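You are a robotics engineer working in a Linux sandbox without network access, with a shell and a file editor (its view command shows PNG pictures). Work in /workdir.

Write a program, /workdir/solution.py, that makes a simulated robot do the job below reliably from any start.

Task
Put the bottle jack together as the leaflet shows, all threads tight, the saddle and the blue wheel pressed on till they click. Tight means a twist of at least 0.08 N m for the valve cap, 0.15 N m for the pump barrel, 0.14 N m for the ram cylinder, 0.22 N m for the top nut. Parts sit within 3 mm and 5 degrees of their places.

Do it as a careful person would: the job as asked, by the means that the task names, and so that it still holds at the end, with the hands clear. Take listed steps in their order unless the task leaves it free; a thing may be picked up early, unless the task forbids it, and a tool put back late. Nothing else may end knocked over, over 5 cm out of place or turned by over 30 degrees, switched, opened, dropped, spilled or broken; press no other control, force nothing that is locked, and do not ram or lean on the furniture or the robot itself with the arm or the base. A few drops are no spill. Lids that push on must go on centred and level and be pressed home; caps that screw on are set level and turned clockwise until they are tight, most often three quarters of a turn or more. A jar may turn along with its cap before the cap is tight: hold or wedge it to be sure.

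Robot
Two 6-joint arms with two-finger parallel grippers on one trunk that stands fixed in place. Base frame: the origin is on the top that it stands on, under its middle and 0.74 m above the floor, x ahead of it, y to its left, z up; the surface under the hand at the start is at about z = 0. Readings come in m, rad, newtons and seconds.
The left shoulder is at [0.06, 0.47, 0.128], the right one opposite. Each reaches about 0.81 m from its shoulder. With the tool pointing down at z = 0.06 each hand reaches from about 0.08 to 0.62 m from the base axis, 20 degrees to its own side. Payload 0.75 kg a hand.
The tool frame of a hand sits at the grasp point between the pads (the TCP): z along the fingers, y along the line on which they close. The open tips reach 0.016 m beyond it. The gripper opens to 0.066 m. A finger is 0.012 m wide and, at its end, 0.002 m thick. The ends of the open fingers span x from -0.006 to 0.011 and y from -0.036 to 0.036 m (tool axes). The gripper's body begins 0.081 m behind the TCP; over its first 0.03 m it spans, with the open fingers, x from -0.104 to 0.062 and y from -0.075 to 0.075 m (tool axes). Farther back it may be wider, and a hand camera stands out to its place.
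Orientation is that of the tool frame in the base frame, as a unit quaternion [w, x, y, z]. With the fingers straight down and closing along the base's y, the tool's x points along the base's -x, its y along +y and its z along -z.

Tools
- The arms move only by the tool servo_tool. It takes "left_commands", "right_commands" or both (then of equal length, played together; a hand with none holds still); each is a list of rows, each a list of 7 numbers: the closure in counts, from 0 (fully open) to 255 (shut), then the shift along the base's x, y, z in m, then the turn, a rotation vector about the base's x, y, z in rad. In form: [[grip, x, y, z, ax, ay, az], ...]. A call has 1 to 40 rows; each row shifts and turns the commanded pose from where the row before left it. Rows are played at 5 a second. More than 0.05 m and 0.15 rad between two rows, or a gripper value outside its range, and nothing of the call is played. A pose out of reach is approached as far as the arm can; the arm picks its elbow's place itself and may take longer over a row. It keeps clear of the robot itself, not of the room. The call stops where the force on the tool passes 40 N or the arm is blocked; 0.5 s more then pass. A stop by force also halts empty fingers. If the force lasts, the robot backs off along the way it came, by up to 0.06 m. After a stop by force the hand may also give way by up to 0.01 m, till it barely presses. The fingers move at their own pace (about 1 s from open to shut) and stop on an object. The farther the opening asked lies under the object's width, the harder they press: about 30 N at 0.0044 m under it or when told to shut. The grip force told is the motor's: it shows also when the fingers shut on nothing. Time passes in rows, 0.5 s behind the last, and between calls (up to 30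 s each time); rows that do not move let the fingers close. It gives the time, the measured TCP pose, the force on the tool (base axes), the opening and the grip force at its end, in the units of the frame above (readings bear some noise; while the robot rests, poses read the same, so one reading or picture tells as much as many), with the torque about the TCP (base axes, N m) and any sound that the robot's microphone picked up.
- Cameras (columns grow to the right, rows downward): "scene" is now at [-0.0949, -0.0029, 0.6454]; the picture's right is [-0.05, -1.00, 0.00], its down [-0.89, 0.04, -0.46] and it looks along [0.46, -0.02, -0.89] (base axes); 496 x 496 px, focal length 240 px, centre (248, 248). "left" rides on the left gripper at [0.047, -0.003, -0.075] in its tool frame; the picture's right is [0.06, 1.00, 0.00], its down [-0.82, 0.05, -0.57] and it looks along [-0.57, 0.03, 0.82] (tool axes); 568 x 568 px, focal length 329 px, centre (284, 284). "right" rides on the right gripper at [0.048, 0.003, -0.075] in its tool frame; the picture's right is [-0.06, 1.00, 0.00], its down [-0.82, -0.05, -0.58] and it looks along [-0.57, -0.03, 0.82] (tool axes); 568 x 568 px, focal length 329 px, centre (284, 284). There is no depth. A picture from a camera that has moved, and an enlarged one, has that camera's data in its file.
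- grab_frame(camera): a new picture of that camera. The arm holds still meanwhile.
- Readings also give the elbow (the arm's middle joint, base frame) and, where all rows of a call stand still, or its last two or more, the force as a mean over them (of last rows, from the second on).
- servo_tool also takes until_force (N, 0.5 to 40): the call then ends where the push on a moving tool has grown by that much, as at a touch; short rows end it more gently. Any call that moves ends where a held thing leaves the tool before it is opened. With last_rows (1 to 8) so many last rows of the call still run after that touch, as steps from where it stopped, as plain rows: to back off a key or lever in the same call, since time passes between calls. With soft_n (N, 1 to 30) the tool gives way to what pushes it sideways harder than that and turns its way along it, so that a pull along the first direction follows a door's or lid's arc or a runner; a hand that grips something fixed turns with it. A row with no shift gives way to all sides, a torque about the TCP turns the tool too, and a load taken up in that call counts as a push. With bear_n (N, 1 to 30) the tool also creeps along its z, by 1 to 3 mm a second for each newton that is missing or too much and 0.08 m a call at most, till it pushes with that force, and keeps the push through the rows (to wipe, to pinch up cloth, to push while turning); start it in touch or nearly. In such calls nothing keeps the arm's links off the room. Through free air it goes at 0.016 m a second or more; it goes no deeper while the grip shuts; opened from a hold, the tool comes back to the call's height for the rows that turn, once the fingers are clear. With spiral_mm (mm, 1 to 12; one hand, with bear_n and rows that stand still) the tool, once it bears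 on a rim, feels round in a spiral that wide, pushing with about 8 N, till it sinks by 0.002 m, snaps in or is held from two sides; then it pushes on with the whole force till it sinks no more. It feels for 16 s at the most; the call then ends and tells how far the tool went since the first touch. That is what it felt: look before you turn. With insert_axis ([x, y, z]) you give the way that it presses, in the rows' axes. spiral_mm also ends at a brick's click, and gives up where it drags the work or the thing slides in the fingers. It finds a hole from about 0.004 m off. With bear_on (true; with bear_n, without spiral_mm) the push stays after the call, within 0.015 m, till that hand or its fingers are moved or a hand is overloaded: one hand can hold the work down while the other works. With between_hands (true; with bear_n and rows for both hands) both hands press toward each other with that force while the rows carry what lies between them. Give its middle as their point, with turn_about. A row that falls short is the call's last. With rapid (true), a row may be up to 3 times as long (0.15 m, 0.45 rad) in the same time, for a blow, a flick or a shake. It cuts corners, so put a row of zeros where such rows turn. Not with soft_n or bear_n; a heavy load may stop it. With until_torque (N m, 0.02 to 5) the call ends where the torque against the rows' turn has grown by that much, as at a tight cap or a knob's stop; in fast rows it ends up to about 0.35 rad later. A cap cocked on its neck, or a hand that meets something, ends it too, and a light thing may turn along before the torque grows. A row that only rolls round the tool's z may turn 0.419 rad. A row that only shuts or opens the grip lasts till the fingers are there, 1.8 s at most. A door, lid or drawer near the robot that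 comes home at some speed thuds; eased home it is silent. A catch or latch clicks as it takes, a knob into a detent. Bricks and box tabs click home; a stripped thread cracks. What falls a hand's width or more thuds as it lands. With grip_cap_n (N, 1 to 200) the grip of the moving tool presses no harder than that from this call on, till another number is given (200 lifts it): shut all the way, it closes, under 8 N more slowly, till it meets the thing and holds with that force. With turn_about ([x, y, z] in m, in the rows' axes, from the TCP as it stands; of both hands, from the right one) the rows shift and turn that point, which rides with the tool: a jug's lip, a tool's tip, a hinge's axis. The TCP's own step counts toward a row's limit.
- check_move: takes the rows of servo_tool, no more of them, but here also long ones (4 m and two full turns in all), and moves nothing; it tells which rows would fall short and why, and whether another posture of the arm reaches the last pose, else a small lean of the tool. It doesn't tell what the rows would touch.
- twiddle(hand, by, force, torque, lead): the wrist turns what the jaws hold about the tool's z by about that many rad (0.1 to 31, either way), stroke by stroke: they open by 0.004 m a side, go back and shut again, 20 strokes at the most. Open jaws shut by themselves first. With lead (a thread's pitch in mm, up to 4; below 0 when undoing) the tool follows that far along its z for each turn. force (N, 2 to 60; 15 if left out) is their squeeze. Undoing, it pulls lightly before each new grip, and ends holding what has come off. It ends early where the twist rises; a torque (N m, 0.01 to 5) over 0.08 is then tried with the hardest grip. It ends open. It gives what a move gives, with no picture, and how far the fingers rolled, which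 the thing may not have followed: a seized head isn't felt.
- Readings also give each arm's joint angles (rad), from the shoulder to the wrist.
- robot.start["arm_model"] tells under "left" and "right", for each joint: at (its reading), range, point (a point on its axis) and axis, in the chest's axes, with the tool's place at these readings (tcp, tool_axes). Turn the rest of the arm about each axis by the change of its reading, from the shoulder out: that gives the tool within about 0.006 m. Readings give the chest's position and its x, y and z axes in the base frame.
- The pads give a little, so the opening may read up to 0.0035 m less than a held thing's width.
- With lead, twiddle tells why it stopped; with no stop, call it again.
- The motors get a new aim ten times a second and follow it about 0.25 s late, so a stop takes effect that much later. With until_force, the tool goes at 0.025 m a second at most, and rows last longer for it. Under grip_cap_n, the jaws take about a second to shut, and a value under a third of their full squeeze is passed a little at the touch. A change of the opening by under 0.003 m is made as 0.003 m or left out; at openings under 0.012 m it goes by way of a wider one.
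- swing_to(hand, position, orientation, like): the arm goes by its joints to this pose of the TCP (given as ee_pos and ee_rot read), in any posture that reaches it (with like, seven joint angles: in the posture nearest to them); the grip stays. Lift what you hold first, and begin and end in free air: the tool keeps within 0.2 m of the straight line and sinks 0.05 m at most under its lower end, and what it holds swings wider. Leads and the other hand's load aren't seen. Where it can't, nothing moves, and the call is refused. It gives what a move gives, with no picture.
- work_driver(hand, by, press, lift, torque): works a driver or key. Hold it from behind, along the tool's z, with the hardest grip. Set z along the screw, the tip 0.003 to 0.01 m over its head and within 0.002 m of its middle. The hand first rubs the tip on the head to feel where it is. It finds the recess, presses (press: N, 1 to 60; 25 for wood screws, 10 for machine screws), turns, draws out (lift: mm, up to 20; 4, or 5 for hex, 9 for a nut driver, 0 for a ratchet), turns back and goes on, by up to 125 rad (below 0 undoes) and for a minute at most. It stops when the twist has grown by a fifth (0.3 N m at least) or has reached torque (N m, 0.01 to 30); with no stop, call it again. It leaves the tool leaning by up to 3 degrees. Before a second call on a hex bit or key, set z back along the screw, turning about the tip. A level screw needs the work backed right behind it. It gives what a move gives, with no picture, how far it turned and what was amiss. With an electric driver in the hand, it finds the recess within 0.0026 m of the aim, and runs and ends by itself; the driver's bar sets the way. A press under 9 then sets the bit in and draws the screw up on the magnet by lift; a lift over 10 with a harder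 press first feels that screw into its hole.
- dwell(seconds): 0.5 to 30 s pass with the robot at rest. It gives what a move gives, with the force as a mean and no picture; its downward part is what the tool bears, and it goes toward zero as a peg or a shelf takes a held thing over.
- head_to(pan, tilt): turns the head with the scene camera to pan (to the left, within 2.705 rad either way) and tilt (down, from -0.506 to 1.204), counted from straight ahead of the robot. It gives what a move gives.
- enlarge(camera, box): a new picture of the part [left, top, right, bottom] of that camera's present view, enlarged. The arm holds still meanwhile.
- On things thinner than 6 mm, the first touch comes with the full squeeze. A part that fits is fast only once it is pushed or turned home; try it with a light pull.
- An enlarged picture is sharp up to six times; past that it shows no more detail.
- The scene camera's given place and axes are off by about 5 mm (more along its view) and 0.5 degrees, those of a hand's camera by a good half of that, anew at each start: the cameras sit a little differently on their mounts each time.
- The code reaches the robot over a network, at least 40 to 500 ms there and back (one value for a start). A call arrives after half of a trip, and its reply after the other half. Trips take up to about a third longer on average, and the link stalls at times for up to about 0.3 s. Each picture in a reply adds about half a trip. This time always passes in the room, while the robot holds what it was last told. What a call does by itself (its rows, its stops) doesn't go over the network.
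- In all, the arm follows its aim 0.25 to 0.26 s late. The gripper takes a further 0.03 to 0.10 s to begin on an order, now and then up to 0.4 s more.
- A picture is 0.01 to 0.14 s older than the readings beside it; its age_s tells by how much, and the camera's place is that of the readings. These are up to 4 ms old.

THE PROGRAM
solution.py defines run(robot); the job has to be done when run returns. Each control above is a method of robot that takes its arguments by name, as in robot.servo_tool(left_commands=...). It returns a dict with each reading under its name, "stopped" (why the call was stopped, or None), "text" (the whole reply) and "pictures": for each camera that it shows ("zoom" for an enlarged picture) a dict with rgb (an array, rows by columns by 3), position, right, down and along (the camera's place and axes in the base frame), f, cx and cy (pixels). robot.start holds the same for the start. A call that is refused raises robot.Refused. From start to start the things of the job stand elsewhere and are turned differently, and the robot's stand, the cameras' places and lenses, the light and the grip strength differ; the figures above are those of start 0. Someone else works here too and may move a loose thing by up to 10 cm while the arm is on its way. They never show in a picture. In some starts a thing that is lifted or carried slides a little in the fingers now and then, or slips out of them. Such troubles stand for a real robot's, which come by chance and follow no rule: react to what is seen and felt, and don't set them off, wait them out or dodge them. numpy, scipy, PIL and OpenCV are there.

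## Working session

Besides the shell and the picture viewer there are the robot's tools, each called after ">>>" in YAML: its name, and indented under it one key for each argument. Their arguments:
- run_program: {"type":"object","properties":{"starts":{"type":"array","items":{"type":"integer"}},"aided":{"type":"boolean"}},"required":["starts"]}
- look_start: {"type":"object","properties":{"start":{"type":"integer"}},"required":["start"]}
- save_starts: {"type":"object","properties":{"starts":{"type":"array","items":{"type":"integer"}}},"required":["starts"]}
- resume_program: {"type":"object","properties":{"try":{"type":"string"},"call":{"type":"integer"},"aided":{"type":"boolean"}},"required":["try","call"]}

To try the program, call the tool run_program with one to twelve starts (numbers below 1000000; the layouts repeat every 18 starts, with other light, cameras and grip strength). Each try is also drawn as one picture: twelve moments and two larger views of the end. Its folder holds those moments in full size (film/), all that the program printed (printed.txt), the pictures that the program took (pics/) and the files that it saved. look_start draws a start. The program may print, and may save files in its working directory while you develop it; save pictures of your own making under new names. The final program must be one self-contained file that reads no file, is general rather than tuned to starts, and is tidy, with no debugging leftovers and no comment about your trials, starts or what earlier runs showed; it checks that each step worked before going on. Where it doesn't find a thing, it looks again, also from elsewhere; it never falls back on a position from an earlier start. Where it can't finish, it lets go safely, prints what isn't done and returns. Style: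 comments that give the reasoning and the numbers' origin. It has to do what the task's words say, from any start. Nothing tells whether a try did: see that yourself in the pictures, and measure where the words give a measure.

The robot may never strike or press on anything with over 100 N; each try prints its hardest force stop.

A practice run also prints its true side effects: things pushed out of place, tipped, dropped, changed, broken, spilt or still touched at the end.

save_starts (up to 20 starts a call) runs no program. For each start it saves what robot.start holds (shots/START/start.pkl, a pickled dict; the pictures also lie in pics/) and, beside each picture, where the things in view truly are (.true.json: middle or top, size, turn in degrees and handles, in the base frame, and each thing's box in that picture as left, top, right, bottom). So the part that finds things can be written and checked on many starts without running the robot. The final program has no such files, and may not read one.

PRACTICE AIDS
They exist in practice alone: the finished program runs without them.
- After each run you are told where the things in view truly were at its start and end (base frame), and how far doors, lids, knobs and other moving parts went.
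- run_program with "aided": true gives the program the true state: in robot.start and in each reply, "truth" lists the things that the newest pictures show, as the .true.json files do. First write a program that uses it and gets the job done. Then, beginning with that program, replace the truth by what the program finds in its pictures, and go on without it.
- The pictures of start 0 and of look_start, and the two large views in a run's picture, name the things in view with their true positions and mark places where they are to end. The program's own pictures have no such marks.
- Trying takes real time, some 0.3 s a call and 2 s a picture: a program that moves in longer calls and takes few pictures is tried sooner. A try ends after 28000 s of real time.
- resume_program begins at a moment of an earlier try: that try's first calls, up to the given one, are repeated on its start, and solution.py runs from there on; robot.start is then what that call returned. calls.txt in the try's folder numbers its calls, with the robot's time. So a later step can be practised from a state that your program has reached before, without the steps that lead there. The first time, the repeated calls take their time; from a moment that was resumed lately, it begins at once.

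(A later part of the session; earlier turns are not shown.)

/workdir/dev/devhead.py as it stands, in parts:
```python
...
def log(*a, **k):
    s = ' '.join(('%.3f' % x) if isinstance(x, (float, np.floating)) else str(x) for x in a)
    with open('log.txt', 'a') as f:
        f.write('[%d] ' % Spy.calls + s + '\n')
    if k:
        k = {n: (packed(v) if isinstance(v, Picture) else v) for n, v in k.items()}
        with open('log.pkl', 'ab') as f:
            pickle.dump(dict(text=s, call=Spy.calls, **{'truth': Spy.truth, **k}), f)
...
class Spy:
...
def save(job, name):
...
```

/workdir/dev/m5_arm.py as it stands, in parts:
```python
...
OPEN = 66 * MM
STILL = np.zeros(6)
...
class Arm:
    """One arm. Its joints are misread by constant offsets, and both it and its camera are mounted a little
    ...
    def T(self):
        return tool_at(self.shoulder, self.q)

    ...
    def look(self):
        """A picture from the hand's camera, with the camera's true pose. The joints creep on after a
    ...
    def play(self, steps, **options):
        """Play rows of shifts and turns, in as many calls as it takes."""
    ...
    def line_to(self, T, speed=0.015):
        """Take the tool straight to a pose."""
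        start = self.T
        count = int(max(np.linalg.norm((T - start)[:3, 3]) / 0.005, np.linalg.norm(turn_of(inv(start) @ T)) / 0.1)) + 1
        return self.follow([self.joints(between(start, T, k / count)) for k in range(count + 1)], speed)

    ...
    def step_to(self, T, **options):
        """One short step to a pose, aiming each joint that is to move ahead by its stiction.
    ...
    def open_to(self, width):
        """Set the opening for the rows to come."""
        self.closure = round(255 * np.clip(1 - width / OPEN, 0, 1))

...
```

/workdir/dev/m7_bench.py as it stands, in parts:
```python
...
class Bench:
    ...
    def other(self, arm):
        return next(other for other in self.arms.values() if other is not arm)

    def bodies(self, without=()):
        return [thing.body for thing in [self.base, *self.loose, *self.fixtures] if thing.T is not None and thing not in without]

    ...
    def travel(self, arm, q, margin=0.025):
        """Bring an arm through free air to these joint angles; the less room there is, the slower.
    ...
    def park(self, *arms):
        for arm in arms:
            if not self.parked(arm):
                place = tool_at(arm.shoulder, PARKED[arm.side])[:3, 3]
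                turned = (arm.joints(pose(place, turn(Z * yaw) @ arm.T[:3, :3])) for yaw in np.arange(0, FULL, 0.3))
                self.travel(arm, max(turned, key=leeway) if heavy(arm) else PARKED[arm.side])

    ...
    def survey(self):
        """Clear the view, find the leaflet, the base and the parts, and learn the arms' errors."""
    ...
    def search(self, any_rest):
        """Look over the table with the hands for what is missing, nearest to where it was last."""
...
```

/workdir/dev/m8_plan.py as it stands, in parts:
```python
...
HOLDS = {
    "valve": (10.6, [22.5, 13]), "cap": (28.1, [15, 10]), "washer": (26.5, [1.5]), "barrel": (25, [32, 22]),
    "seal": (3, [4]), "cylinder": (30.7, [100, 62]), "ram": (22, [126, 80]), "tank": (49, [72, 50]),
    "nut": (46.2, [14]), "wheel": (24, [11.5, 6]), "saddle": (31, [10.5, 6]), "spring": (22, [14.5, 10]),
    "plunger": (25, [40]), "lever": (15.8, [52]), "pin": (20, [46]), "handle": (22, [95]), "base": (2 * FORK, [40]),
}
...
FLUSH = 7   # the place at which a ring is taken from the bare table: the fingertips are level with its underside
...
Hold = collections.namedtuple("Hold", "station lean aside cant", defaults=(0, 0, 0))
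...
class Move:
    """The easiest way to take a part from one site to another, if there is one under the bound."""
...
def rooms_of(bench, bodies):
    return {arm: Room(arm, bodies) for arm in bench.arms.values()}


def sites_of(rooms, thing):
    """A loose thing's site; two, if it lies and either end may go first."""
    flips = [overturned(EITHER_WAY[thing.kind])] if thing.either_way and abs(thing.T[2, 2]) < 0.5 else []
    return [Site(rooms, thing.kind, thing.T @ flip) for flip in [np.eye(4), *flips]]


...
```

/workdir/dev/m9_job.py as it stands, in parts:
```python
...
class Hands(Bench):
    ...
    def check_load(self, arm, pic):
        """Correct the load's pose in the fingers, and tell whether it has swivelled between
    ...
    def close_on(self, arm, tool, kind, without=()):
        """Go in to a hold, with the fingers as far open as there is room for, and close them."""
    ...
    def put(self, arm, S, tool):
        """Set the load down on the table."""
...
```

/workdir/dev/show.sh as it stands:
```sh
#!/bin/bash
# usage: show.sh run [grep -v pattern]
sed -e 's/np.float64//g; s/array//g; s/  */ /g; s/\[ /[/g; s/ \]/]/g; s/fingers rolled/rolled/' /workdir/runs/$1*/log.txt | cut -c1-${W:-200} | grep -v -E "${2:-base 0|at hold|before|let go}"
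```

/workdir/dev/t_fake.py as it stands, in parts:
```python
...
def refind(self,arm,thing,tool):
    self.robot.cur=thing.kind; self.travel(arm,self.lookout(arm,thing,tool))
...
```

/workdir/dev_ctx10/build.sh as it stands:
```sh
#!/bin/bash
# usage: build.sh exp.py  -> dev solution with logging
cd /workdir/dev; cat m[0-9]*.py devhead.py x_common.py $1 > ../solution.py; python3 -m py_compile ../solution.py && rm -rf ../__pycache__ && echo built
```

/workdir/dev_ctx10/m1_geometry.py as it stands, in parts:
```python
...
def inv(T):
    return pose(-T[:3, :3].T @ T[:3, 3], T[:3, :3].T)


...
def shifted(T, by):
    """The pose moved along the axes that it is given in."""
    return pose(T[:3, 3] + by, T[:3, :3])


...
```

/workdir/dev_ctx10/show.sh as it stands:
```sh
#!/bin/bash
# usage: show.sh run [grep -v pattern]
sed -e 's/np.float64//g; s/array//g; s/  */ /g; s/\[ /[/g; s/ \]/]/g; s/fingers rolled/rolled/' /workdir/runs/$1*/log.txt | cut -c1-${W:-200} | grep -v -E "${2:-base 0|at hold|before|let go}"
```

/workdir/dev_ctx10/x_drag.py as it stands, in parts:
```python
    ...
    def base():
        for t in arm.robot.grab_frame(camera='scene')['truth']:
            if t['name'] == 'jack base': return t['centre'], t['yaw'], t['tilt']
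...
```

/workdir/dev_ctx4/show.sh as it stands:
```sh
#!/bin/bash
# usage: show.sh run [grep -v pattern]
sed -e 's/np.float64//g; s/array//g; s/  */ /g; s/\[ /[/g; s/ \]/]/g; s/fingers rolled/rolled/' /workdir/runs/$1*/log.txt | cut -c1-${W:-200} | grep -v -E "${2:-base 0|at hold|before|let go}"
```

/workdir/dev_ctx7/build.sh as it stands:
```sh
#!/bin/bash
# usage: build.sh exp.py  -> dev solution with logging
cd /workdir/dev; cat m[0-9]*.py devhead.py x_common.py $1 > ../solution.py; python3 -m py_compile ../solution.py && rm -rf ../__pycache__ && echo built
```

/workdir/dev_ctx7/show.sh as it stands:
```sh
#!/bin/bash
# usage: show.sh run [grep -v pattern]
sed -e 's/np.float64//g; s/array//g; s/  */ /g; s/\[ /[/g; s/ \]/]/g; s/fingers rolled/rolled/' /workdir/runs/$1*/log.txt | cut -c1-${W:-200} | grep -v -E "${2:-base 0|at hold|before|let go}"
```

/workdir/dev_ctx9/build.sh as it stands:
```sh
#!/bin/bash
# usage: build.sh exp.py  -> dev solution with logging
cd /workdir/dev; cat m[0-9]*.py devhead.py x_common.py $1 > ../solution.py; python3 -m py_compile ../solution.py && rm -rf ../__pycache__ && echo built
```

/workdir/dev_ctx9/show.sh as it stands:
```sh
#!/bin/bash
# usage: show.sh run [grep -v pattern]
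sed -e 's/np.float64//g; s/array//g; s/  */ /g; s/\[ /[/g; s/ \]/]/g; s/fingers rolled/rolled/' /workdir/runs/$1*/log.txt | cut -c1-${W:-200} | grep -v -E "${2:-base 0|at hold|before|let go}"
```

```bash
cd /workdir/dev; cat lib.py v.py tr.py zs.py | cut -c1-220; cat t_fake.py | head -60
```

```text
import glob,os,pickle,sys,time
from PIL import Image, ImageDraw
_d=os.path.dirname(os.path.abspath(__file__))
def source(): return ''.join(open(f).read() for f in sorted(glob.glob(_d+'/m[0-9]*.py')))
for _f in sorted(glob.glob(_d+'/m[0-9]*.py')): exec(compile(open(_f).read(),_f,'exec'))
np.set_printoptions(precision=2,suppress=True,linewidth=170)
def overlay(pic,bodies,scale=1,cols=((0,255,0),(0,255,255),(255,0,255),(255,255,0)),gain=1.4,others=()):
    im=np.clip(pic.rgb*gain,0,255).astype(np.uint8)
    im=cv2.resize(im,None,fx=scale,fy=scale,interpolation=cv2.INTER_CUBIC)
    for i,(s,T) in enumerate(bodies):
        o=Outline(pic,s,T,[b for j,b in enumerate(bodies) if j!=i]+list(others))
        for p in pic.pixels(carry(T,o.points)):
            q=np.rint((p+.5)*scale-.5).astype(int); im[max(q[1],0):q[1]+1+(scale>=2),max(q[0],0):q[0]+1+(scale>=2)]=cols[i%len(cols)]
    return im
def sheet(ims,n,fn='/tmp/a.png',labels=None):
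    h=max(i.shape[0] for i in ims); w=max(i.shape[1] for i in ims)
    W=Image.new('RGB',(w*n,h*((len(ims)+n-1)//n)))
    for k,i in enumerate(ims):
        im=Image.fromarray(np.ascontiguousarray(i))
        if labels: ImageDraw.Draw(im).text((3,3),str(labels[k]),fill=(255,255,255))
        W.paste(im,(w*(k%n),h*(k//n)))
    W.save(fn)
exec(open(_d+'/devhead.py').read())
def log(*a,**k):
    if os.environ.get("V"): print(*a)
def unpack(d):
    T=d['T']; p=Picture(dict(rgb=d['rgb'],f=d['f'],cx=d['centre'][0]+.5,cy=d['centre'][1]+.5,right=T[:3,0],down=T[:3,1],along=T[:3,2],position=T[:3,3])); p.read=d['read']; return p
def entries(run):
    f=open(glob.glob(f'{_d}/../runs/{run}*/log.pkl')[0],'rb'); out=[]
    while True:
        try: e=pickle.load(f)
        except EOFError: return out
        out.append({k:(unpack(v) if isinstance(v,dict) and 'rgb' in v else v) for k,v in e.items()})
def calls(run,a=0,b=10**9):
    f=open(glob.glob(f'{_d}/../runs/{run}*/calls.pkl')[0],'rb'); out=[]
    while True:
        try: c=pickle.load(f)
        except EOFError: return out
        if c[0]>b: return out
        if c[0]>=a: out.append(c)
def rot_of(r,side):
    w,*x=r[side+'_ee_rot']; return Rotation.from_quat([*x,w]).as_matrix()
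"""usage: v.py run call[,call...] [size]  -> /tmp/a.png with overlays"""
from lib import *
def fitted(n): return SHAPE['base']+[s for e in STEPS[:len(STEPS)-n] for s in e.solids]
def draw(e,over=True):
    pic=e['pic']; w=e['text'].split()[0]; B=[]
    if w=='refind': B=[(SHAPE[e['kind']],inv(pic.T)@e['T'])]
    if w=='load': B=[(SHAPE[e['kind']],inv(e['mount'])@e['seen'])]
    if w=='base': B=[(fitted(e['n']),e['Tc'])]
    if w=='seated': B=[(SHAPE[e['kind']],e['Tc']),(fitted(e['n']),e['base'])]
    if w=='stock': B=[(SHAPE[k],inv(pic.T)@T) for k,T,_ in e['things']]
    oth=[(finger_solids(round(e['width']/MM)),inv(e['mount']))] if 'mount' in e else []
    return overlay(pic,B if over else [],others=oth)
if __name__=='__main__':
    E=entries(sys.argv[1]); size=int(sys.argv[3]) if len(sys.argv)>3 else 400; ims=[]; lab=[]
    for c in sys.argv[2].split(','):
        raw=c.endswith('r'); c=c.rstrip('r'); w=c.lstrip('0123456789'); n=int(c[:len(c)-len(w)])
        e=[e for e in E if e['call']==n and 'pic' in e and e['text'].startswith(w)][-1]
        ims.append(cv2.resize(draw(e,not raw),(size,size),interpolation=cv2.INTER_AREA)); lab.append('%d %s'%(n,e['text'][:26]))
    sheet(ims,min(len(ims),max(1,1300//size)),labels=lab)
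"""usage: tr.py run names calls"""
from lib import *
names=sys.argv[2].split(','); a,b=map(int,sys.argv[3].split('-')); last=None
for e in entries(sys.argv[1]):
    if a<=e['call']<=b and e.get('truth'):
        s=' | '.join('%s %s t%s'%(t['name'].split()[-1],[round(v*1e3) for v in t['centre']],t['tilt']) for t in e['truth'] if any(t['name'].endswith(n) for n in names) and 'centre' in t)
        if s!=last: print(e['call'],e['text'][:10],s)
        last=s
"""usage: zs.py run:call,call run:call ... -> zoomed crops around the seat"""
from lib import *
from v import fitted
ims=[];lab=[]; S=int(os.environ.get('S',320)); R=float(os.environ.get('R',0.045)); OV=os.environ.get('OV')
for a in sys.argv[1:]:
    run,cs=a.split(':'); E=entries(run)
    for c in cs.split(','):
        e=[e for e in E if e['call']==int(c) and e['text'].startswith(('seated','load','refind'))][-1]; pic=e['pic']
        T=e['Tc'] if 'Tc' in e else inv(e['mount'])@e['seen'] if 'seen' in e else inv(pic.T)@e['T']
        m=carry(T,middle(SHAPE[e['kind']])); r=R*pic.f/m[2]; k=3
        im=overlay(pic,[(SHAPE[e['kind']],T)] if OV else [],scale=k,gain=1.8)
        p=(pic.pixels(m[None])[0]+.5)*k
        M=np.array([[1,0,-p[0]+r*k],[0,1,-p[1]+r*k]])*S/(2*r*k)
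        ims.append(cv2.warpAffine(im,M,(S,S))); lab.append(run[-2:]+' '+c+' '+e['text'][:22])
sheet(ims,min(len(ims),1300//S),labels=lab)
"""Control-flow smoke test with a kinematic stand-in robot; vision is skipped."""
from lib import *
import traceback
class Fake:
    class Refused(Exception): pass
    def __init__(self,job):
        self.job=job; self.n=0; self.rows=0
        self.T={s:tool_at(SHOULDER[s],a.read) for s,a in job.arms.items()}; self.w={s:a.width for s,a in job.arms.items()}
        self.floor=0; self.turn=0
    def servo_tool(self,**k):
        self.n+=1; stopped=None
        for s in self.T:
            rows=k.get(s+'_commands',[])
            assert len(rows)<=40
            for r in rows:
                m=3 if k.get('rapid') else 1
                assert np.linalg.norm(r[1:4])<=0.05*m and np.linalg.norm(r[4:])<=0.15*m,r
                assert 0<=r[0]<=255
                self.T[s]=pose(self.T[s][:3,3]+r[1:4],turn(r[4:])@self.T[s][:3,:3]); self.rows+=1
                self.w[s]=0.066*(1-r[0]/255) if r[0]<255 else HOLDS[self.kind()][0]*MM
            if rows and 'bear_n' in k and self.job.to_fit and self.job.arms[s].load:
                a=self.job.arms[s]; seat=self.job.to_fit[0]; out=self.job.base.T[:3,:3]@seat.way
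                off=(a.T@a.load[1]-self.job.base.T@seat.entry)[:3,3]
                if np.linalg.norm(np.cross(off,out))<0.005: self.T[s]=shifted(self.T[s],-out*max(0,off@out-seat.short))
            if rows and 'until_torque' in k:
                self.turn+=1
                if self.turn>3:
                    stopped='stopped by torque'
                    for r in rows[::-1]: self.T[s]=pose(self.T[s][:3,3]-r[1:4],turn(r[4:]).T@self.T[s][:3,:3])
            elif 'bear_n' in k: self.turn=0
        out=dict(clock=self.rows*0.2+self.n*0.7,stopped=stopped,text='heard: snap' if k.get('bear_n',0)>15 else '')
        for s,T in self.T.items():
            x,y,z,w=Rotation.from_matrix(T[:3,:3]).as_quat()
            out.update({s+'_ee_pos':T[:3,3],s+'_ee_rot':[w,x,y,z],s+'_width':self.w[s],s+'_force':[0,0,0],s+'_moment':np.zeros(3)})
        return out
    def kind(self): return self.cur
def setup(state):
    job=restore(Job,None,'/workdir/runs/'+state)
    for a in job.arms.values(): a.read=PARKED[a.side]-a.offsets; a.aim_afresh(); a.load=None
    r=Fake(job); job.robot=r
    for a in job.arms.values(): a.robot=r
    return job,r
Arm.look=lambda self:None
Hands.check_load=lambda self,arm,pic:False
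Hands.check_base=lambda self,arm,pic,earlier=None:self.base.T
def refind(self,arm,thing,tool):
    self.robot.cur=thing.kind; self.travel(arm,self.lookout(arm,thing,tool))
Hands.refind=refind
LIES=[]
Job.look_at=lambda self,seat,arm:(LIES.pop(0) if LIES and seat.kind=='seal' else np.eye(4))
H=[]
_p=Hands.press
def press(self,arm,tool,force,done=lambda:False):
    arm.step_to(shifted(tool,Z*0.004)); return H.pop(0) if H else 0.004
Hands.press=press
import lib
lib.save=lambda *a:None
STICTION[:]=0
if __name__=='__main__':
    job,r=setup(sys.argv[1])
```

```bash
cd /workdir/dev; for s in 97 103; do echo "=== $s"; W=170 ./show.sh 045_start$s "view|cost|base 0|advance|stock|unsuited" | awk '/plan seal/{p=1} p' | head -26; done
```

```text
=== 97
[77] plan seal 0.317 left tilts [0, 0] to [229.13 36.81 18.] cam [-0.5 -0.87] hold Hold(station=4, lean=0.0, aside=24.6, cant=0)
[81] refind seal 0.922 [-0.67 -0.98 0.] 0.930
[85] at hold [0.27 0.37 0.61 -1.05 -1.57 -3.03]
[86] gripped 3.100 [-0.29 1.41 -0.4 1.8 1.24 -3.15]
[92] load seal False 3.100 ((0.01), ([0.18, 0.06, 0.01, 0.01, -0. , 0.03])) ((0.4), ([2.77, -0.25, -0.1 , 0.44, -0.28, 0.13]))
[101] load seal False 3.100 ((0.42), ([-0.04, -0.05, 0.03, 0.03, -0.04, -0.01])) ((0.44), ([-0.05, -0.08, 0.23, 0.21, -0.2 , -0.01]))
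[105] lowered left 15.7 side [-0.48 0.1 0.] tilt [-0. -0.18 0.12] F [-1.4 3.9 0.9] w 3.1 
[106] let go [245.46 55.19 47.98] [-1.36 2.44 0.97]
[111] seated seal 0.132 0.271 [-0.27 0.12 9.69] 1.723
[114] seated seal 0.255 0.322 [-0.12 -0.25 9.6] 3.054
[117] seated seal 0.257 0.327 [0.07 0.33 9.68] 2.843
[117] TROUBLE the seal is not on its seat
[117] saved trouble117 wall 348 cpu 45 clock 229
[117] let go [276.94 58.53 80.04] [-4.74 4.95 0.46]
[129] refresh True []
[135] seated seal 0.269 0.310 [-0.19 -0.26 9.61] 1.876
[138] seated seal 0.235 0.351 [0.06 0.36 9.77] 2.985
[179] saved placed wall 438 cpu 56 clock 330
[179] plan seal 0.351 left tilts [0, 0] to [229.38 36.86 18.] cam [-0.5 -0.87] hold Hold(station=4, lean=0.0, aside=24.6, cant=0)
[183] refind seal 0.934 [-0.55 -1.8 0.] -0.004
[188] at hold [0.16 -0.59 0.08 -0.01 -1.15 1.64]
[189] gripped 3.600 [0.27 -0.11 -0.13 -0.01 -4.07 1.6]
[195] load seal False 3.600 ((0.0), ([0.19, 0.06, 0.03, 0.02, -0. , 0.03])) ((0.35), ([3.11, -0.23, -0.33, 0.22, -0.28, 0.15]))
[201] load seal False 3.600 ((0.36), ([-0.04, -0.08, 0.01, 0.01, -0.03, -0.01])) ((0.37), ([-0.05, -0.09, 0.09, 0.08, -0.19, -0.01]))
[205] trim left 17.9 side [-0.7 0.19 0.] tilt [0.38 0.14 0.11] F [-2.1 5.3 2.4] w 3.6 
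[206] trim left 17.9 side [0.58 0.03 0.] tilt [-0.05 -0.12 -0.62] F [-2.6 3.4 2.1] w 3.6 
=== 103
[124] plan seal 0.346 left tilts [0, 0] to [311.28 109.21 18.] cam [-0.5 -0.87] hold Hold(station=4, lean=0.0, aside=24.6, cant=0)
[127] refind seal 0.964 [0.57 1.25 0.] -2.444
[134] at hold [0.15 0.28 0.28 -2.3 -0.88 -0.04]
[135] gripped 3.500 [0.53 -0.43 0.28 1.99 0.51 2.72]
[141] load seal False 3.200 ((0.12), ([0.77, -0.09, 0.42, -0.09, 0.02, 0.11])) ((0.56), ([2.69, 0.26, 0.53, 0.54, -0.52, 0.12]))
[149] load seal False 3.200 ((0.53), ([-0.1 , -0.01, 0.01, 0.07, -0.04, -0.01])) ((0.54), ([-0.13, -0.03, 0.2 , 0.3 , -0.21, -0.01]))
[154] lowered left 15.8 side [0.62 -0.61 0.] tilt [0.2 0.03 0.11] F [0.3 -1.1 1.2] w 3.2 
[155] let go [311.21 133.28 47.82] [-0.59 0.95 1.22]
[160] seated seal 0.157 0.304 [-0.13 -0.07 9.75] 0.656
[163] seated seal 0.252 0.325 [0.13 -0.34 9.79] 0.967
[166] seated seal 0.260 0.389 [4.4 1.35 1.01] 13.420
[166] TROUBLE the seal is not on its seat
[166] saved trouble166 wall 487 cpu 74 clock 322
[166] let go [365.39 160.69 102.86] [-5.6 2.65 0.54]
[178] refresh True []
[184] seated seal 0.248 0.346 [-0.21 -0.25 9.73] 1.525
[187] seated seal 0.330 0.369 [3.83 -2.8 0.53] 12.836
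[226] saved placed wall 575 cpu 84 clock 426
[226] plan seal 0.344 left tilts [0, 0] to [311.48 109.32 18.] cam [-0.5 -0.87] hold Hold(station=4, lean=0.0, aside=24.6, cant=0)
[230] refind seal 0.953 [1.44 1.79 0.] -0.001
[238] at hold [-0.18 -0.33 -0.78 1.4 -0.51 -6.87]
[239] gripped 3.500 [0.52 -0.22 -0.89 1.42 2.33 -4.05]
[245] load seal False 3.500 ((0.1), ([0.63, -0.13, 0.46, -0.08, 0.02, 0.09])) ((0.55), ([2.37, 0.39, 0.93, 0.46, -0.45, 0.11]))
[252] load seal False 3.500 ((0.5), ([-0.12, -0.04, 0.05, 0.05, -0.05, -0.02])) ((0.51), ([-0.13, -0.04, 0.24, 0.28, -0.22, -0.01]))
[258] trim left 19.0 side [-0.04 -0.64 0.] tilt [0.15 -0.07 -0.14] F [-2.1 2.9 1.7] w 3.5 
[259] trim left 19.1 side [-0.04 -0.64 0.] tilt [0.15 -0.07 -0.14] F [-1.8 3. 2.1] w 3.5 
```

```bash
cd /workdir/dev; export OMP_NUM_THREADS=1; python3 v.py 045_start97 101l,111sr,114sr 430; cp /tmp/a.png /tmp/b.png; python3 v.py 045_start103 149l,160sr,163sr 430; python3 -c "
from PIL import Image
a=Image.open('/tmp/b.png');b=Image.open('/tmp/a.png');W=Image.new('RGB',(a.width,a.height*2));W.paste(a,(0,0));W.paste(b,(0,a.height));W.save('/tmp/a.png')"; grep -A1 -E "^\[(10[4-9]|110)\]" ../runs/045_start97/replies.txt | cut -c1-330
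```

```text
[104] servo_tool {'left_commands': 1}
    clock: 212.3 | left_ee_pos: [0.2472, 0.05, 0.0514] | left_force: [0.0, -1.9, 2.1] | left_moment: [0.12, 0.0, 0.0] | left_width: 0.0031 | left_grasp_force: 30.7
[105] servo_tool {'left_commands': 1}
    clock: 213.1 | left_ee_pos: [0.247, 0.0501, 0.0503] | left_force: [-1.4, 3.9, 0.9] | left_moment: [0.0, -0.06, -0.02] | left_width: 0.0031 | left_grasp_force: 30.9
[106] servo_tool {'left_commands': 1}
    clock: 214.1 | left_ee_pos: [0.2472, 0.0496, 0.0503] | left_force: [-0.8, 2.0, 1.7] | left_mean force: [-1.36, 2.44, 0.97] | left_moment: [0.1, 0.05, 0.02] | left_width: 0.0101 | left_grasp_force: 0.1
[107] servo_tool {'left_commands': 2}
    clock: 215.1 | left_ee_pos: [0.2473, 0.051, 0.0514] | left_force: [0.3, 0.1, -3.6] | left_moment: [-0.11, -0.02, 0.01] | left_width: 0.0101 | left_grasp_force: 0.1
[108] servo_tool {'left_commands': 1}
    clock: 215.8 | left_ee_pos: [0.2473, 0.0506, 0.0603] | left_force: [0.2, -1.1, -3.1] | left_moment: [-0.12, -0.07, 0.0] | left_width: 0.0101 | left_grasp_force: 0.0
[109] servo_tool {'left_commands': 5}
    clock: 217.4 | left_ee_pos: [0.2482, 0.0474, 0.0944] | left_force: [0.1, -1.4, -3.6] | left_moment: [-0.08, -0.09, -0.03] | left_width: 0.0101 | left_grasp_force: 0.0
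[110] servo_tool {'left_commands': 2}
    clock: 218.4 | left_ee_pos: [0.2482, 0.0473, 0.0949] | left_force: [0.3, -1.8, -4.0] | left_mean force: [0.7, -1.22, -3.48] | left_moment: [-0.04, -0.11, -0.03] | left_width: 0.0101 | left_grasp_force: 0.0
```

View /tmp/a.png

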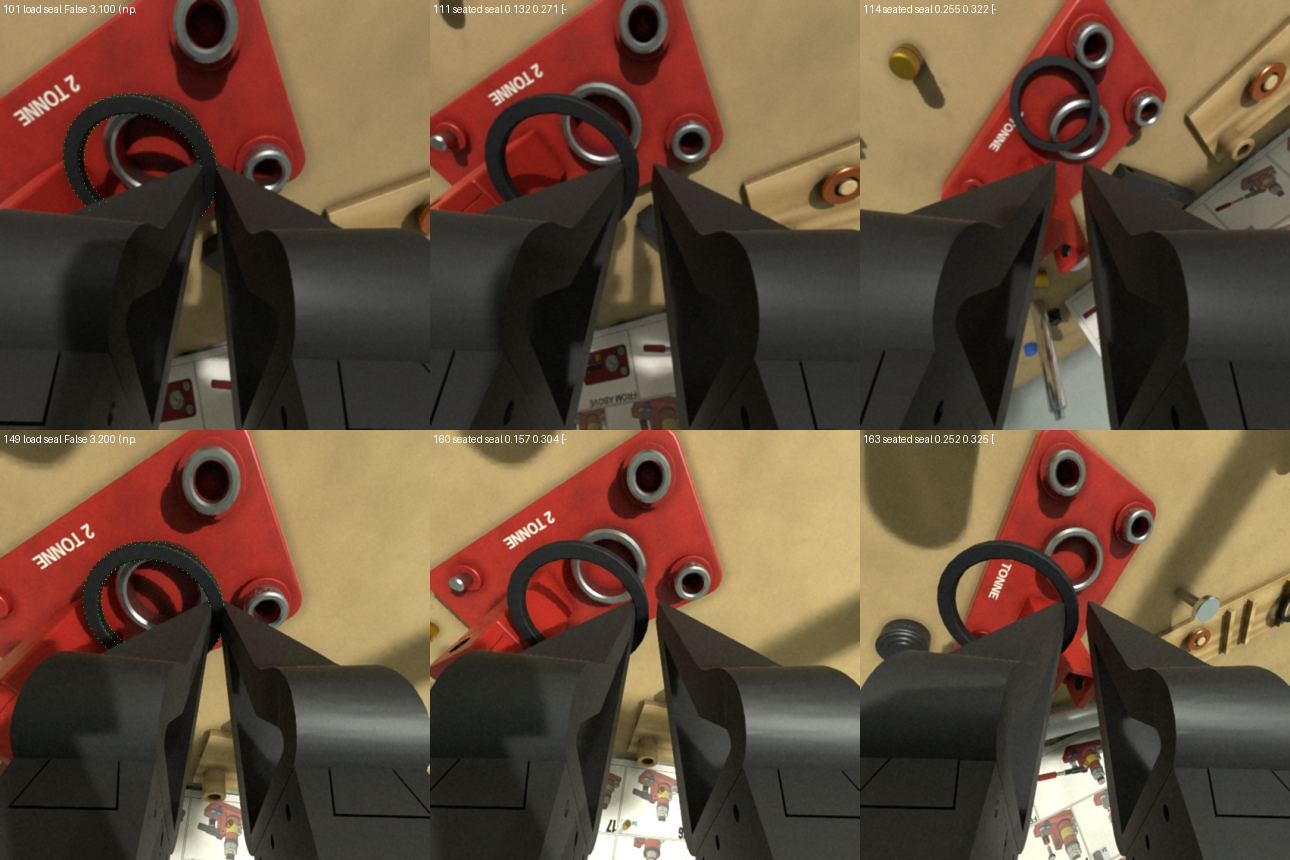

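```bash
cd /workdir/dev; cat > /tmp/t.py <<'E'
import glob,re
for d in sorted(glob.glob('/workdir/runs/04[2-5]_start*')):
    L=open(d+'/log.txt').read().replace('np.float64','').replace('array','').split('\n')
    out=[];cur=None
    for l in L:
        if 'plan seal' in l:
            z=re.search(r'to \[(.*?)\]',l).group(1).split()[-1]
            cur=[d[-11:],l.split()[0],'z'+z,'cant' if 'cant=0.5' in l or 'cant=-0.5' in l else ''];out.append(cur);n=0;seen=0
        elif cur is not None:
            if ' gripped ' in l and n==0: cur.append('w'+l.split()[2][:3]); n=1
            elif 'load seal' in l and n==1:
                m=re.findall(r'\(\(([-\d.]+)\), \(\[(.*?)\]',l)
                if m: cur.append('s%s dx%s dz%s'%(m[1][0],m[1][1].split(',')[0].strip(),m[1][1].split(',')[2].strip()))
                n=2
            elif 'seated seal' in l and not seen:
                cur.append(re.sub(' +',' ',l.split('seal')[1])); seen=1
            elif 'plan ' in l: cur=None
    for o in out:
        if o[2].startswith('z18'): print(*o)
E
python3 /tmp/t.py | cut -c1-120
```

```text
042_start46 [797] z18. 
042_start46 [800] z18.  w4.8 s0.81 dx-0.31 dz-0.34  0.604 [ 0.46 0.06 6.28 -0.13 0.1 0.94]
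042_start49 [891] z18.  w3.3 s0.82 dx2.91 dz-0.09  0.621 [ 0.83 -0.53 9.95 0.28 0.23 3.99]
042_start53 [857] z18.  w4.1 s0.79 dx0.84 dz-0.4  0.172 [-0.06 -0.09 -0.84 0.04 -0.02 -0.48]
043_start54 [908] z18.  w4.0 s0.76 dx1.9 dz-0.42  [0.64 0.63] [0.64 0.63]
043_start55 [1686] z18.  w4.6 s0.75 dx1.56 dz1.77  [0.32 1.17] [0.55 6.35]
043_start58 [792] z18.  w4.3 s0.45 dx0.05 dz-0.61  [ 0.68 -0.4 ] [ 0.68 -0.4 ]
043_start60 [1533] z18.  w3.4 s0.78 dx0.96 dz-0.08  [ 0.71 -0.91] [ 0.71 -0.91]
043_start62 [1380] z18.  w3.5 s0.77 dx1.68 dz0.21  [0.7 2.39] [0.7 2.39]
043_start63 [810] z18. 
043_start63 [814] z18.  w4.0 s0.78 dx2.89 dz1.98  [ 0.66 -0.01] [ 0.66 -0.01]
043_start70 [890] z18.  w3.4 s0.68 dx2.4 dz0.59  [ 0.18 -0.17] [ 0.18 -0.17]
044_start73 [881] z18.  w3.2 s0.79 dx2.63 dz1.22  0.344 0.676 [ 1.02 -0.58 3.34] 12.758
044_start75 [709] z18.  w4.2 s0.76 dx0.9 dz0.11  0.455 0.755 [ 0.01 1.3 10.29] 1.804
044_start76 [872] z18.  w4.4 s0.79 dx0.31 dz-1.19  0.340 0.784 [ 0.61 1.6 10.26] 2.076
044_start79 [768] z18.  w4.4 s0.77 dx1.77 dz0.42  0.246 0.460 [ 0.02 -2.05 4.22] 7.822
044_start80 [743] z18.  w3.3 s0.8 dx0.44 dz0.32  0.215 0.300 [-0.08 -0.04 9.74] 1.399
044_start83 [760] z18.  w4.1 s0.8 dx0.1 dz-0.21  0.577 0.707 [-1.2 -0.23 8.59] 3.538
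044_start84 [925] z18.  w4.1 s0.81 dx1.4 dz1.36  0.464 0.641 [0.7 0.3 5.51] 6.903
044_start86 [750] z18. 
044_start86 [753] z18.  w4.4 s0.8 dx-1.4 dz0.06  0.267 0.645 [-0.54 -0.01 6.67] 7.541
044_start87 [893] z18. 
044_start87 [896] z18.  w4.2 s0.82 dx-1.72 dz0.93  0.389 0.725 [-0.94 -1.77 4.47] 7.539
044_start88 [752] z18.  w3.9 s0.75 dx1.21 dz0.81  0.360 0.711 [ 0.02 0.85 10.36] 1.782
45_start100 [55] z18.  w3.9 s0.32 dx1.32 dz0.44  0.468 0.751 [0.72 0.73 9.39] 1.411
45_start101 [55] z18.  w3.5 s0.42 dx0.09 dz0.49  0.107 0.446 [-0.81 -0.92 3.02] 7.443
45_start102 [116] z18.  w3.2 s0.56 dx1.57 dz0.3  0.118 0.604 [-0.41 1.55 4.39] 7.651
45_start103 [124] z18.  w3.5 s0.56 dx2.69 dz0.53  0.157 0.304 [-0.13 -0.07 9.75] 0.656
45_start103 [226] z18.  w3.5 s0.55 dx2.37 dz0.93  0.233 0.360 [5.2 1. 4.09] 13.423
45_start104 [55] z18.  w3.4 s0.51 dx1.22 dz0.06  0.621 0.770 [-0.22 1.22 10.1 ] 1.086
45_start106 [96] z18.  w3.4 s0.54 dx1.43 dz0.71  0.337 0.593 [ 2.05 -0.16 3.63] 11.439
045_start91 [55] z18.  w4.2 s0.55 dx2.66 dz0.87  0.491 0.623 [ 0.39 0.8 10.32] 1.421
045_start93 [55] z18. 
045_start93 [58] z18.  w3.2 s0.51 dx1.76 dz0.67  0.353 0.563 [1.3 1.77 3.55] 11.057
045_start94 [55] z18. 
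045_start94 [58] z18.  w4.7 s0.46 dx2.41 dz0.68  0.212 0.623 [ 0.95 0.72 10.88] 1.394
045_start95 [64] z18. 
045_start95 [67] z18.  w4.8 s0.51 dx3.06 dz1.01  0.258 0.589 [-0.95 0.76 10.66] 0.482
045_start97 [77] z18.  w3.1 s0.4 dx2.77 dz-0.1  0.132 0.271 [-0.27 0.12 9.69] 1.723
045_start97 [179] z18.  w3.6 s0.35 dx3.11 dz-0.33  0.227 0.440 [1.65 1.92 4.04] 10.214
045_start98 [83] z18. 
045_start98 [86] z18.  w3.7 s0.43 dx1.64 dz1.16  0.441 0.707 [-0.33 -0.03 10.11] 1.134
```

```bash
cd /workdir; cat dev/x_ring.py | head -60; grep -h "centred" runs/04[345]*/log.txt | sed 's/np.float64//g; s/  */ /g' | cut -c1-140 | head -12
```

```text
def snap(b, arm, what):
    pic = arm.look([84, 40, 484, 440])
    B = b.base.T
    tr = [((carry(inv(B), x['centre']) * 1e3).round().tolist(), x['tilt']) for x in Spy.truth if 'seal' in x['name'] or 'washer' in x['name']]
    log('snap', what, 'tool', carry(inv(B), arm.T[:3, 3]) * 1e3, 'w %.1f' % (arm.width * 1e3), arm.force, tr, pic=pic)

def run(robot):
    robot = Spy(robot)
    b = restore(Job, robot, '/workdir/runs/017_start3/state_3.pkl')
    seat = STEPS[4]
    t, arm, tool, out = b.fetch(seat)
    insert(b, arm, seat, tool, out); snap(b, arm, 'washer down')
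    b.let_go(arm); after(b, arm, t, seat); save(b, '4')
    seat = STEPS[6]
    t, arm, tool, out = b.fetch(seat)
    snap(b, arm, 'before'); save(b, 'seal')
    insert(b, arm, seat, tool, out); snap(b, arm, 'down')
    push = arm.force[2]
    if push > 2: arm.play([np.r_[Z * push * SPRINGINESS, 0, 0, 0]])
    arm.grip(0.008); snap(b, arm, 'open 8')
    arm.grip(0.013); snap(b, arm, 'open 13')
    arm.step_to(shifted(arm.T, Z * 0.008)); snap(b, arm, 'up 8')
    arm.step_to(shifted(arm.T, Z * 0.02)); snap(b, arm, 'up 28')
[929] centred [0.47 1.07 0. ] [-0.99 -0.1 ] [0.55 0.08 0.28] 54.000 [0.62 0.89 0.48]
[967] centred [0.24 0.76 0. ] [-0.99 -0.1 ] [ 0.21 0.31 -0.33] 54.500 [-2.19 -6.07 2.27]
[1468] centred [-0.44 -2.59 0. ] [0.15 0.99] [ 0.72 -1.35 0.11] 53.200 [ 0.06 -0.83 -0.52]
[758] centred [1.3 0. 0. ] [1. 0.01] [ 0.11 -0.58 -0.72] 53.300 [ 0.48 -1.04 0.74]
[799] centred [ 0.81 -0.57 0. ] [1. 0.01] [-0.36 0.11 0.09] 52.600 [-1.78 2.42 0.46]
[1317] centred [-0.29 -1.99 0. ] [0.7 0.71] [-1.47 -1.09 -0.48] 54.900 [ 2.39 -4.72 2.13]
[1373] centred [ 0.04 -3.97 0. ] [-0.01 1. ] [-1.65 -1.69 -0.08] 56.000 [ 0.79 -3.24 -3.6 ]
[1419] centred [-0.66 -4.22 0. ] [0.25 0.97] [-2.21 -2.28 -0.49] 57.500 [ 1.6 -3.82 -1.58]
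[1469] centred [-0.84 -3.96 0. ] [0.25 0.97] [-1.06 -2.2 -0.39] 57.500 [ 2.3 -5.72 -2.25]
[1540] centred [-0.79 -4.23 0. ] [0.25 0.97] [-1.3 -2.3 -0.09] 57.500 [ 1.11 -3.12 -2.75]
[1590] centred [-0.81 -4.05 0. ] [0.25 0.97] [-1.15 -2.48 0.11] 57.500 [-0.43 -1. -4.37]
[1641] centred [-0.92 -4.12 0. ] [0.25 0.97] [-1.89 -1.87 0.82] 57.100 [-1.99 1.24 -2.96]
```

```bash
cd /workdir; cp -r dev dev_ctx11; cd dev; cat ed.py; cat x_common.py | head -30; cat > x_ring2.py <<'E'


def begin(job):
    global ways_to_hold
    job.survey()
    HOLDS["seal"] = (54.5, [5])
    def ways_to_hold(kind, T):
        return [(Hold(5 if T[2, 3] > 0.01 else FLUSH, 0), 0)]
    chance = np.random.default_rng(int(abs(job.base.T[0, 3]) * 1e7))
    real = Arm.grip
    for cap in chance.permutation([1, 2, 4, 8])[:3].tolist() + [200]:
        def grip(self, width, **options):
            if width == 0:
                options["grip_cap_n"] = cap
            r = real(self, width, **options)
            log("grip", cap, width, self.width * 1e3, r[self.side + "_grasp_force"])
            return r
        Arm.grip = grip
        try:
            thing = next(t for t in job.loose if t.kind == "seal")
            rooms = rooms_of(job, job.bodies(without=[thing]))
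            site = sites_of(rooms, thing)[0]
            move = Move(site, site)
            arm = move.arm
            job.park(job.other(arm))
            arm.open_to(OPEN)
            job.refind(arm, thing, move.take)
            tool = thing.T @ inv(move.start.T) @ move.take
            arm.hold = move.hold
            job.close_on(arm, tool, "seal", [thing])
            r = arm.play([STILL] * 5)
            log("later", cap, arm.width * 1e3, r[arm.side + "_grasp_force"])
            job.loose.remove(thing)
            arm.load = thing, inv(arm.T) @ thing.T
            start = arm.T
            for h in (0.006, 0.013):
                arm.step_to(shifted(start, Z * h))
            arm.line_to(shifted(start, Z * 0.06))
            job.check_load(arm, arm.look())
            log("truth", [(t["centre"], t["tilt"], t.get("size")) for t in Spy.truth if "seal" in t["name"]])
            q = arm.q
            job.park(arm)
            job.travel(arm, q)
            job.check_load(arm, arm.look())
            log("truth", arm.width * 1e3, [(t["centre"], t["tilt"], t.get("size")) for t in Spy.truth if "seal" in t["name"]])
            job.put(arm, thing.T, tool)
        except Trouble as t:
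            log("TROUBLE", t)
            break
    job.to_fit = []
    return job
E
./build.sh x_ring2.py
```

```text
def sub(fn,a,b,count=1):
    s=open(fn).read(); assert a in s,(fn,a); open(fn,'w').write(s.replace(a,b) if count==0 else s.replace(a,b,count))
def cut(fn,a,b,new):
    """replace from the start of a up to the start of b"""
    s=open(fn).read(); i=s.index(a); j=len(s) if b is None else s.index(b,i+1); open(fn,'w').write(s[:i]+new+s[j:])
built
```

>>> run_program:
  starts: [97,103,100,101]
  aided: true

```text
start 97: the program ran to its end; ended at 190 s after 89 calls; force stops 0; side effects: none; picture: runs/047_start97/film.png
truly, at the start (base frame, m): jack base middle [0.235, 0.009, 0.051], turned -90.0 degrees; copper washer middle [0.343, 0.158, 0.017], turned -91.0 degrees; return spring middle [0.441, -0.229, 0.01], turned -162.0 degrees; pump plunger middle [0.328, -0.07, 0.021], turned 6.0 degrees; tank seal middle [0.363, 0.296, 0.019], turned -91.0 degrees; tank seal middle [0.362, 0.216, 0.019], turned -91.0 degrees; jack ram middle [0.393, -0.21, 0.073], turned -112.0 degrees; oil tank middle [0.473, 0.281, 0.045], turned -148.0 degrees; pump lever middle [0.36, 0.039, 0.009], turned 16.0 degrees; pivot pin middle [0.327, -0.153, 0.01], turned 114.0 degrees; jack handle middle [0.075, -0.26, 0.011], turned -167.0 degrees; valve cap middle [0.17, 0.351, 0.013], turned 36.0 degrees; valve cap middle [0.254, 0.422, 0.013], turned -14.0 degrees; pump barrel middle [0.105, -0.063, 0.013], turned 46.0 degrees; ram cylinder middle [0.189, 0.236, 0.015], turned -14.0 degrees; top nut middle [0.076, 0.251, 0.013], turned -72.0 degrees
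truly, at the end (base frame, m): jack base middle [0.235, 0.009, 0.051], turned -90.0 degrees; check valve middle [0.208, -0.243, 0.012], turned -177.0 degrees; copper washer middle [0.327, 0.166, 0.017], turned -109.0 degrees; pump plunger middle [0.328, -0.07, 0.021], turned 6.0 degrees; tank seal middle [0.388, 0.291, 0.019], turned -109.0 degrees; tank seal middle [0.363, 0.214, 0.019], turned -82.0 degrees; jack ram middle [0.393, -0.21, 0.073], turned -112.0 degrees; oil tank middle [0.473, 0.281, 0.045], turned -148.0 degrees; pump lever middle [0.36, 0.039, 0.009], turned 16.0 degrees; pivot pin middle [0.327, -0.153, 0.01], turned 114.0 degrees; jack handle middle [0.075, -0.26, 0.011], turned -167.0 degrees; valve cap middle [0.17, 0.351, 0.013], turned 36.0 degrees; valve cap middle [0.254, 0.422, 0.013], turned -14.0 degrees; pump barrel middle [0.105, -0.063, 0.013], turned 46.0 degrees; ram cylinder middle [0.189, 0.236, 0.015], turned -14.0 degrees; top nut middle [0.076, 0.251, 0.013], turned -72.0 degrees
The jack is put together.

start 103: the program ran to its end; ended at 212 s after 105 calls; force stops 0; side effects: none; picture: runs/047_start103/film.png
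truly, at the start (base frame, m): jack base middle [0.331, 0.073, 0.051], turned -1.0 degrees; check valve middle [0.403, -0.019, 0.012], turned -26.0 degrees; copper washer middle [0.458, 0.224, 0.017], turned -89.0 degrees; return spring middle [0.251, -0.034, 0.01], turned -46.0 degrees; pump plunger middle [0.395, 0.21, 0.021], turned 41.0 degrees; tank seal middle [0.473, 0.363, 0.019], turned -89.0 degrees; tank seal middle [0.475, 0.283, 0.019], turned -89.0 degrees; jack ram middle [0.385, -0.143, 0.073], turned -71.0 degrees; oil tank middle [0.181, 0.094, 0.045], turned -148.0 degrees; pump lever middle [0.295, -0.173, 0.009], turned -141.0 degrees; pivot pin middle [0.404, -0.296, 0.01], turned 144.0 degrees; jack handle middle [0.492, -0.215, 0.011], turned 92.0 degrees; valve cap middle [0.291, 0.328, 0.013], turned -133.0 degrees; valve cap middle [0.134, 0.344, 0.013], turned -80.0 degrees; pump barrel middle [0.073, -0.065, 0.013], turned 173.0 degrees; ram cylinder middle [0.495, 0.077, 0.015], turned 70.0 degrees
truly, at the end (base frame, m): jack base middle [0.331, 0.073, 0.051], turned -1.0 degrees; copper washer middle [0.459, 0.221, 0.017], turned -89.0 degrees; return spring middle [0.251, -0.034, 0.01], turned -46.0 degrees; pump plunger middle [0.395, 0.21, 0.021], turned 41.0 degrees; tank seal middle [0.471, 0.36, 0.019], turned -77.0 degrees; tank seal middle [0.476, 0.283, 0.019], turned -91.0 degrees; jack ram middle [0.385, -0.143, 0.073], turned -71.0 degrees; oil tank middle [0.181, 0.094, 0.045], turned -148.0 degrees; pump lever middle [0.295, -0.173, 0.009], turned -141.0 degrees; pivot pin middle [0.404, -0.296, 0.01], turned 144.0 degrees; jack handle middle [0.492, -0.215, 0.011], turned 92.0 degrees; valve cap middle [0.291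, 0.328, 0.013], turned -133.0 degrees; valve cap middle [0.134, 0.344, 0.013], turned -80.0 degrees; pump barrel middle [0.073, -0.065, 0.013], turned 173.0 degrees; ram cylinder middle [0.495, 0.077, 0.015], turned 70.0 degrees; top nut middle [0.307, 0.436, 0.013], turned 98.0 degrees
The jack is put together.

start 100: the program ran to its end; ended at 331 s after 194 calls; force stops 0; side effects: jack seal0 is still touched; picture: runs/047_start100/film.png
truly, at the start (base frame, m): jack base middle [0.282, 0.088, 0.051], turned 32.0 degrees; copper washer middle [0.452, 0.219, 0.017], turned -90.0 degrees; return spring middle [0.213, -0.245, 0.01], turned -139.0 degrees; pump plunger middle [0.642, 0.386, 0.021], turned 15.0 degrees; tank seal middle [0.47, 0.357, 0.019], turned -90.0 degrees; tank seal middle [0.47, 0.277, 0.019], turned -90.0 degrees; jack ram middle [0.445, -0.23, 0.073], turned -123.0 degrees; oil tank middle [0.377, 0.337, 0.045], turned 79.0 degrees; pump lever middle [0.21, -0.128, 0.009], turned 154.0 degrees; pivot pin middle [0.298, -0.219, 0.01], turned -110.0 degrees; jack handle middle [0.459, -0.4, 0.011], turned 118.0 degrees; valve cap middle [0.144, 0.274, 0.013], turned 131.0 degrees; valve cap middle [0.457, 0.429, 0.013], turned -9.0 degrees; pump barrel middle [0.119, 0.129, 0.013], turned 139.0 degrees; ram cylinder middle [0.404, -0.041, 0.015], turned 22.0 degrees; top nut middle [0.288, 0.439, 0.013], turned 8.0 degrees
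truly, at the end (base frame, m): jack base middle [0.282, 0.088, 0.051], turned 32.0 degrees; copper washer middle [0.412, 0.222, 0.017], turned -105.0 degrees; return spring middle [0.213, -0.245, 0.01], turned -139.0 degrees; pump plunger middle [0.642, 0.386, 0.021], turned 15.0 degrees; tank seal middle [0.253, 0.468, 0.282], turned -59.0 degrees; tank seal middle [0.447, 0.274, 0.019], turned -127.0 degrees; jack ram middle [0.445, -0.23, 0.073], turned -123.0 degrees; oil tank middle [0.377, 0.337, 0.045], turned 79.0 degrees; pump lever middle [0.21, -0.128, 0.009], turned 154.0 degrees; pivot pin middle [0.298, -0.219, 0.01], turned -110.0 degrees; jack handle middle [0.459, -0.4, 0.011], turned 118.0 degrees; valve cap middle [0.144, 0.274, 0.013], turned 131.0 degrees; valve cap middle [0.457, 0.429, 0.013], turned -9.0 degrees; pump barrel middle [0.119, 0.129, 0.013], turned 139.0 degrees; ram cylinder middle [0.404, -0.041, 0.015], turned 22.0 degrees; top nut middle [0.288, 0.439, 0.013], turned 8.0 degrees
The jack is put together.

start 101: the program ran to its end; ended at 166 s after 71 calls; force stops 0; side effects: none; picture: runs/047_start101/film.png
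truly, at the start (base frame, m): jack base middle [0.346, 0.018, 0.051], turned -93.0 degrees; check valve middle [0.441, -0.096, 0.012], turned -74.0 degrees; check valve middle [0.248, 0.071, 0.012], turned -131.0 degrees; copper washer middle [0.443, 0.172, 0.017], turned -90.0 degrees; return spring middle [0.453, -0.036, 0.01], turned -107.0 degrees; pump plunger middle [0.494, 0.042, 0.021], turned -60.0 degrees; tank seal middle [0.461, 0.31, 0.019], turned -90.0 degrees; tank seal middle [0.461, 0.23, 0.019], turned -90.0 degrees; jack ram middle [0.426, -0.158, 0.073], turned -120.0 degrees; oil tank middle [0.188, 0.01, 0.045], turned -52.0 degrees; pump lever middle [0.108, -0.283, 0.009], turned 34.0 degrees; pivot pin middle [0.322, -0.221, 0.01], turned 20.0 degrees; jack handle middle [0.424, -0.255, 0.011], turned -42.0 degrees; valve cap middle [0.381, 0.316, 0.013], turned 138.0 degrees; valve cap middle [0.343, 0.229, 0.013], turned 34.0 degrees; pump barrel middle [0.428, -0.362, 0.013], turned -70.0 degrees
truly, at the end (base frame, m): jack base middle [0.346, 0.018, 0.051], turned -93.0 degrees; copper washer middle [0.44, 0.173, 0.017], turned -93.0 degrees; return spring middle [0.453, -0.036, 0.01], turned -107.0 degrees; pump plunger middle [0.494, 0.042, 0.021], turned -60.0 degrees; tank seal middle [0.465, 0.31, 0.019], turned -93.0 degrees; tank seal middle [0.461, 0.226, 0.019], turned -102.0 degrees; jack ram middle [0.426, -0.158, 0.073], turned -120.0 degrees; oil tank middle [0.188, 0.01, 0.045], turned -52.0 degrees; pump lever middle [0.108, -0.283, 0.009], turned 34.0 degrees; pivot pin middle [0.322, -0.221, 0.01], turned 20.0 degrees; jack handle middle [0.424, -0.255, 0.011], turned -42.0 degrees; valve cap middle [0.381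, 0.316, 0.013], turned 138.0 degrees; valve cap middle [0.343, 0.229, 0.013], turned 34.0 degrees; pump barrel middle [0.428, -0.362, 0.013], turned -70.0 degrees; ram cylinder middle [0.082, 0.284, 0.015], turned 63.0 degrees; top nut middle [0.233, 0.27, 0.013], turned -102.0 degrees
The jack is put together.
```

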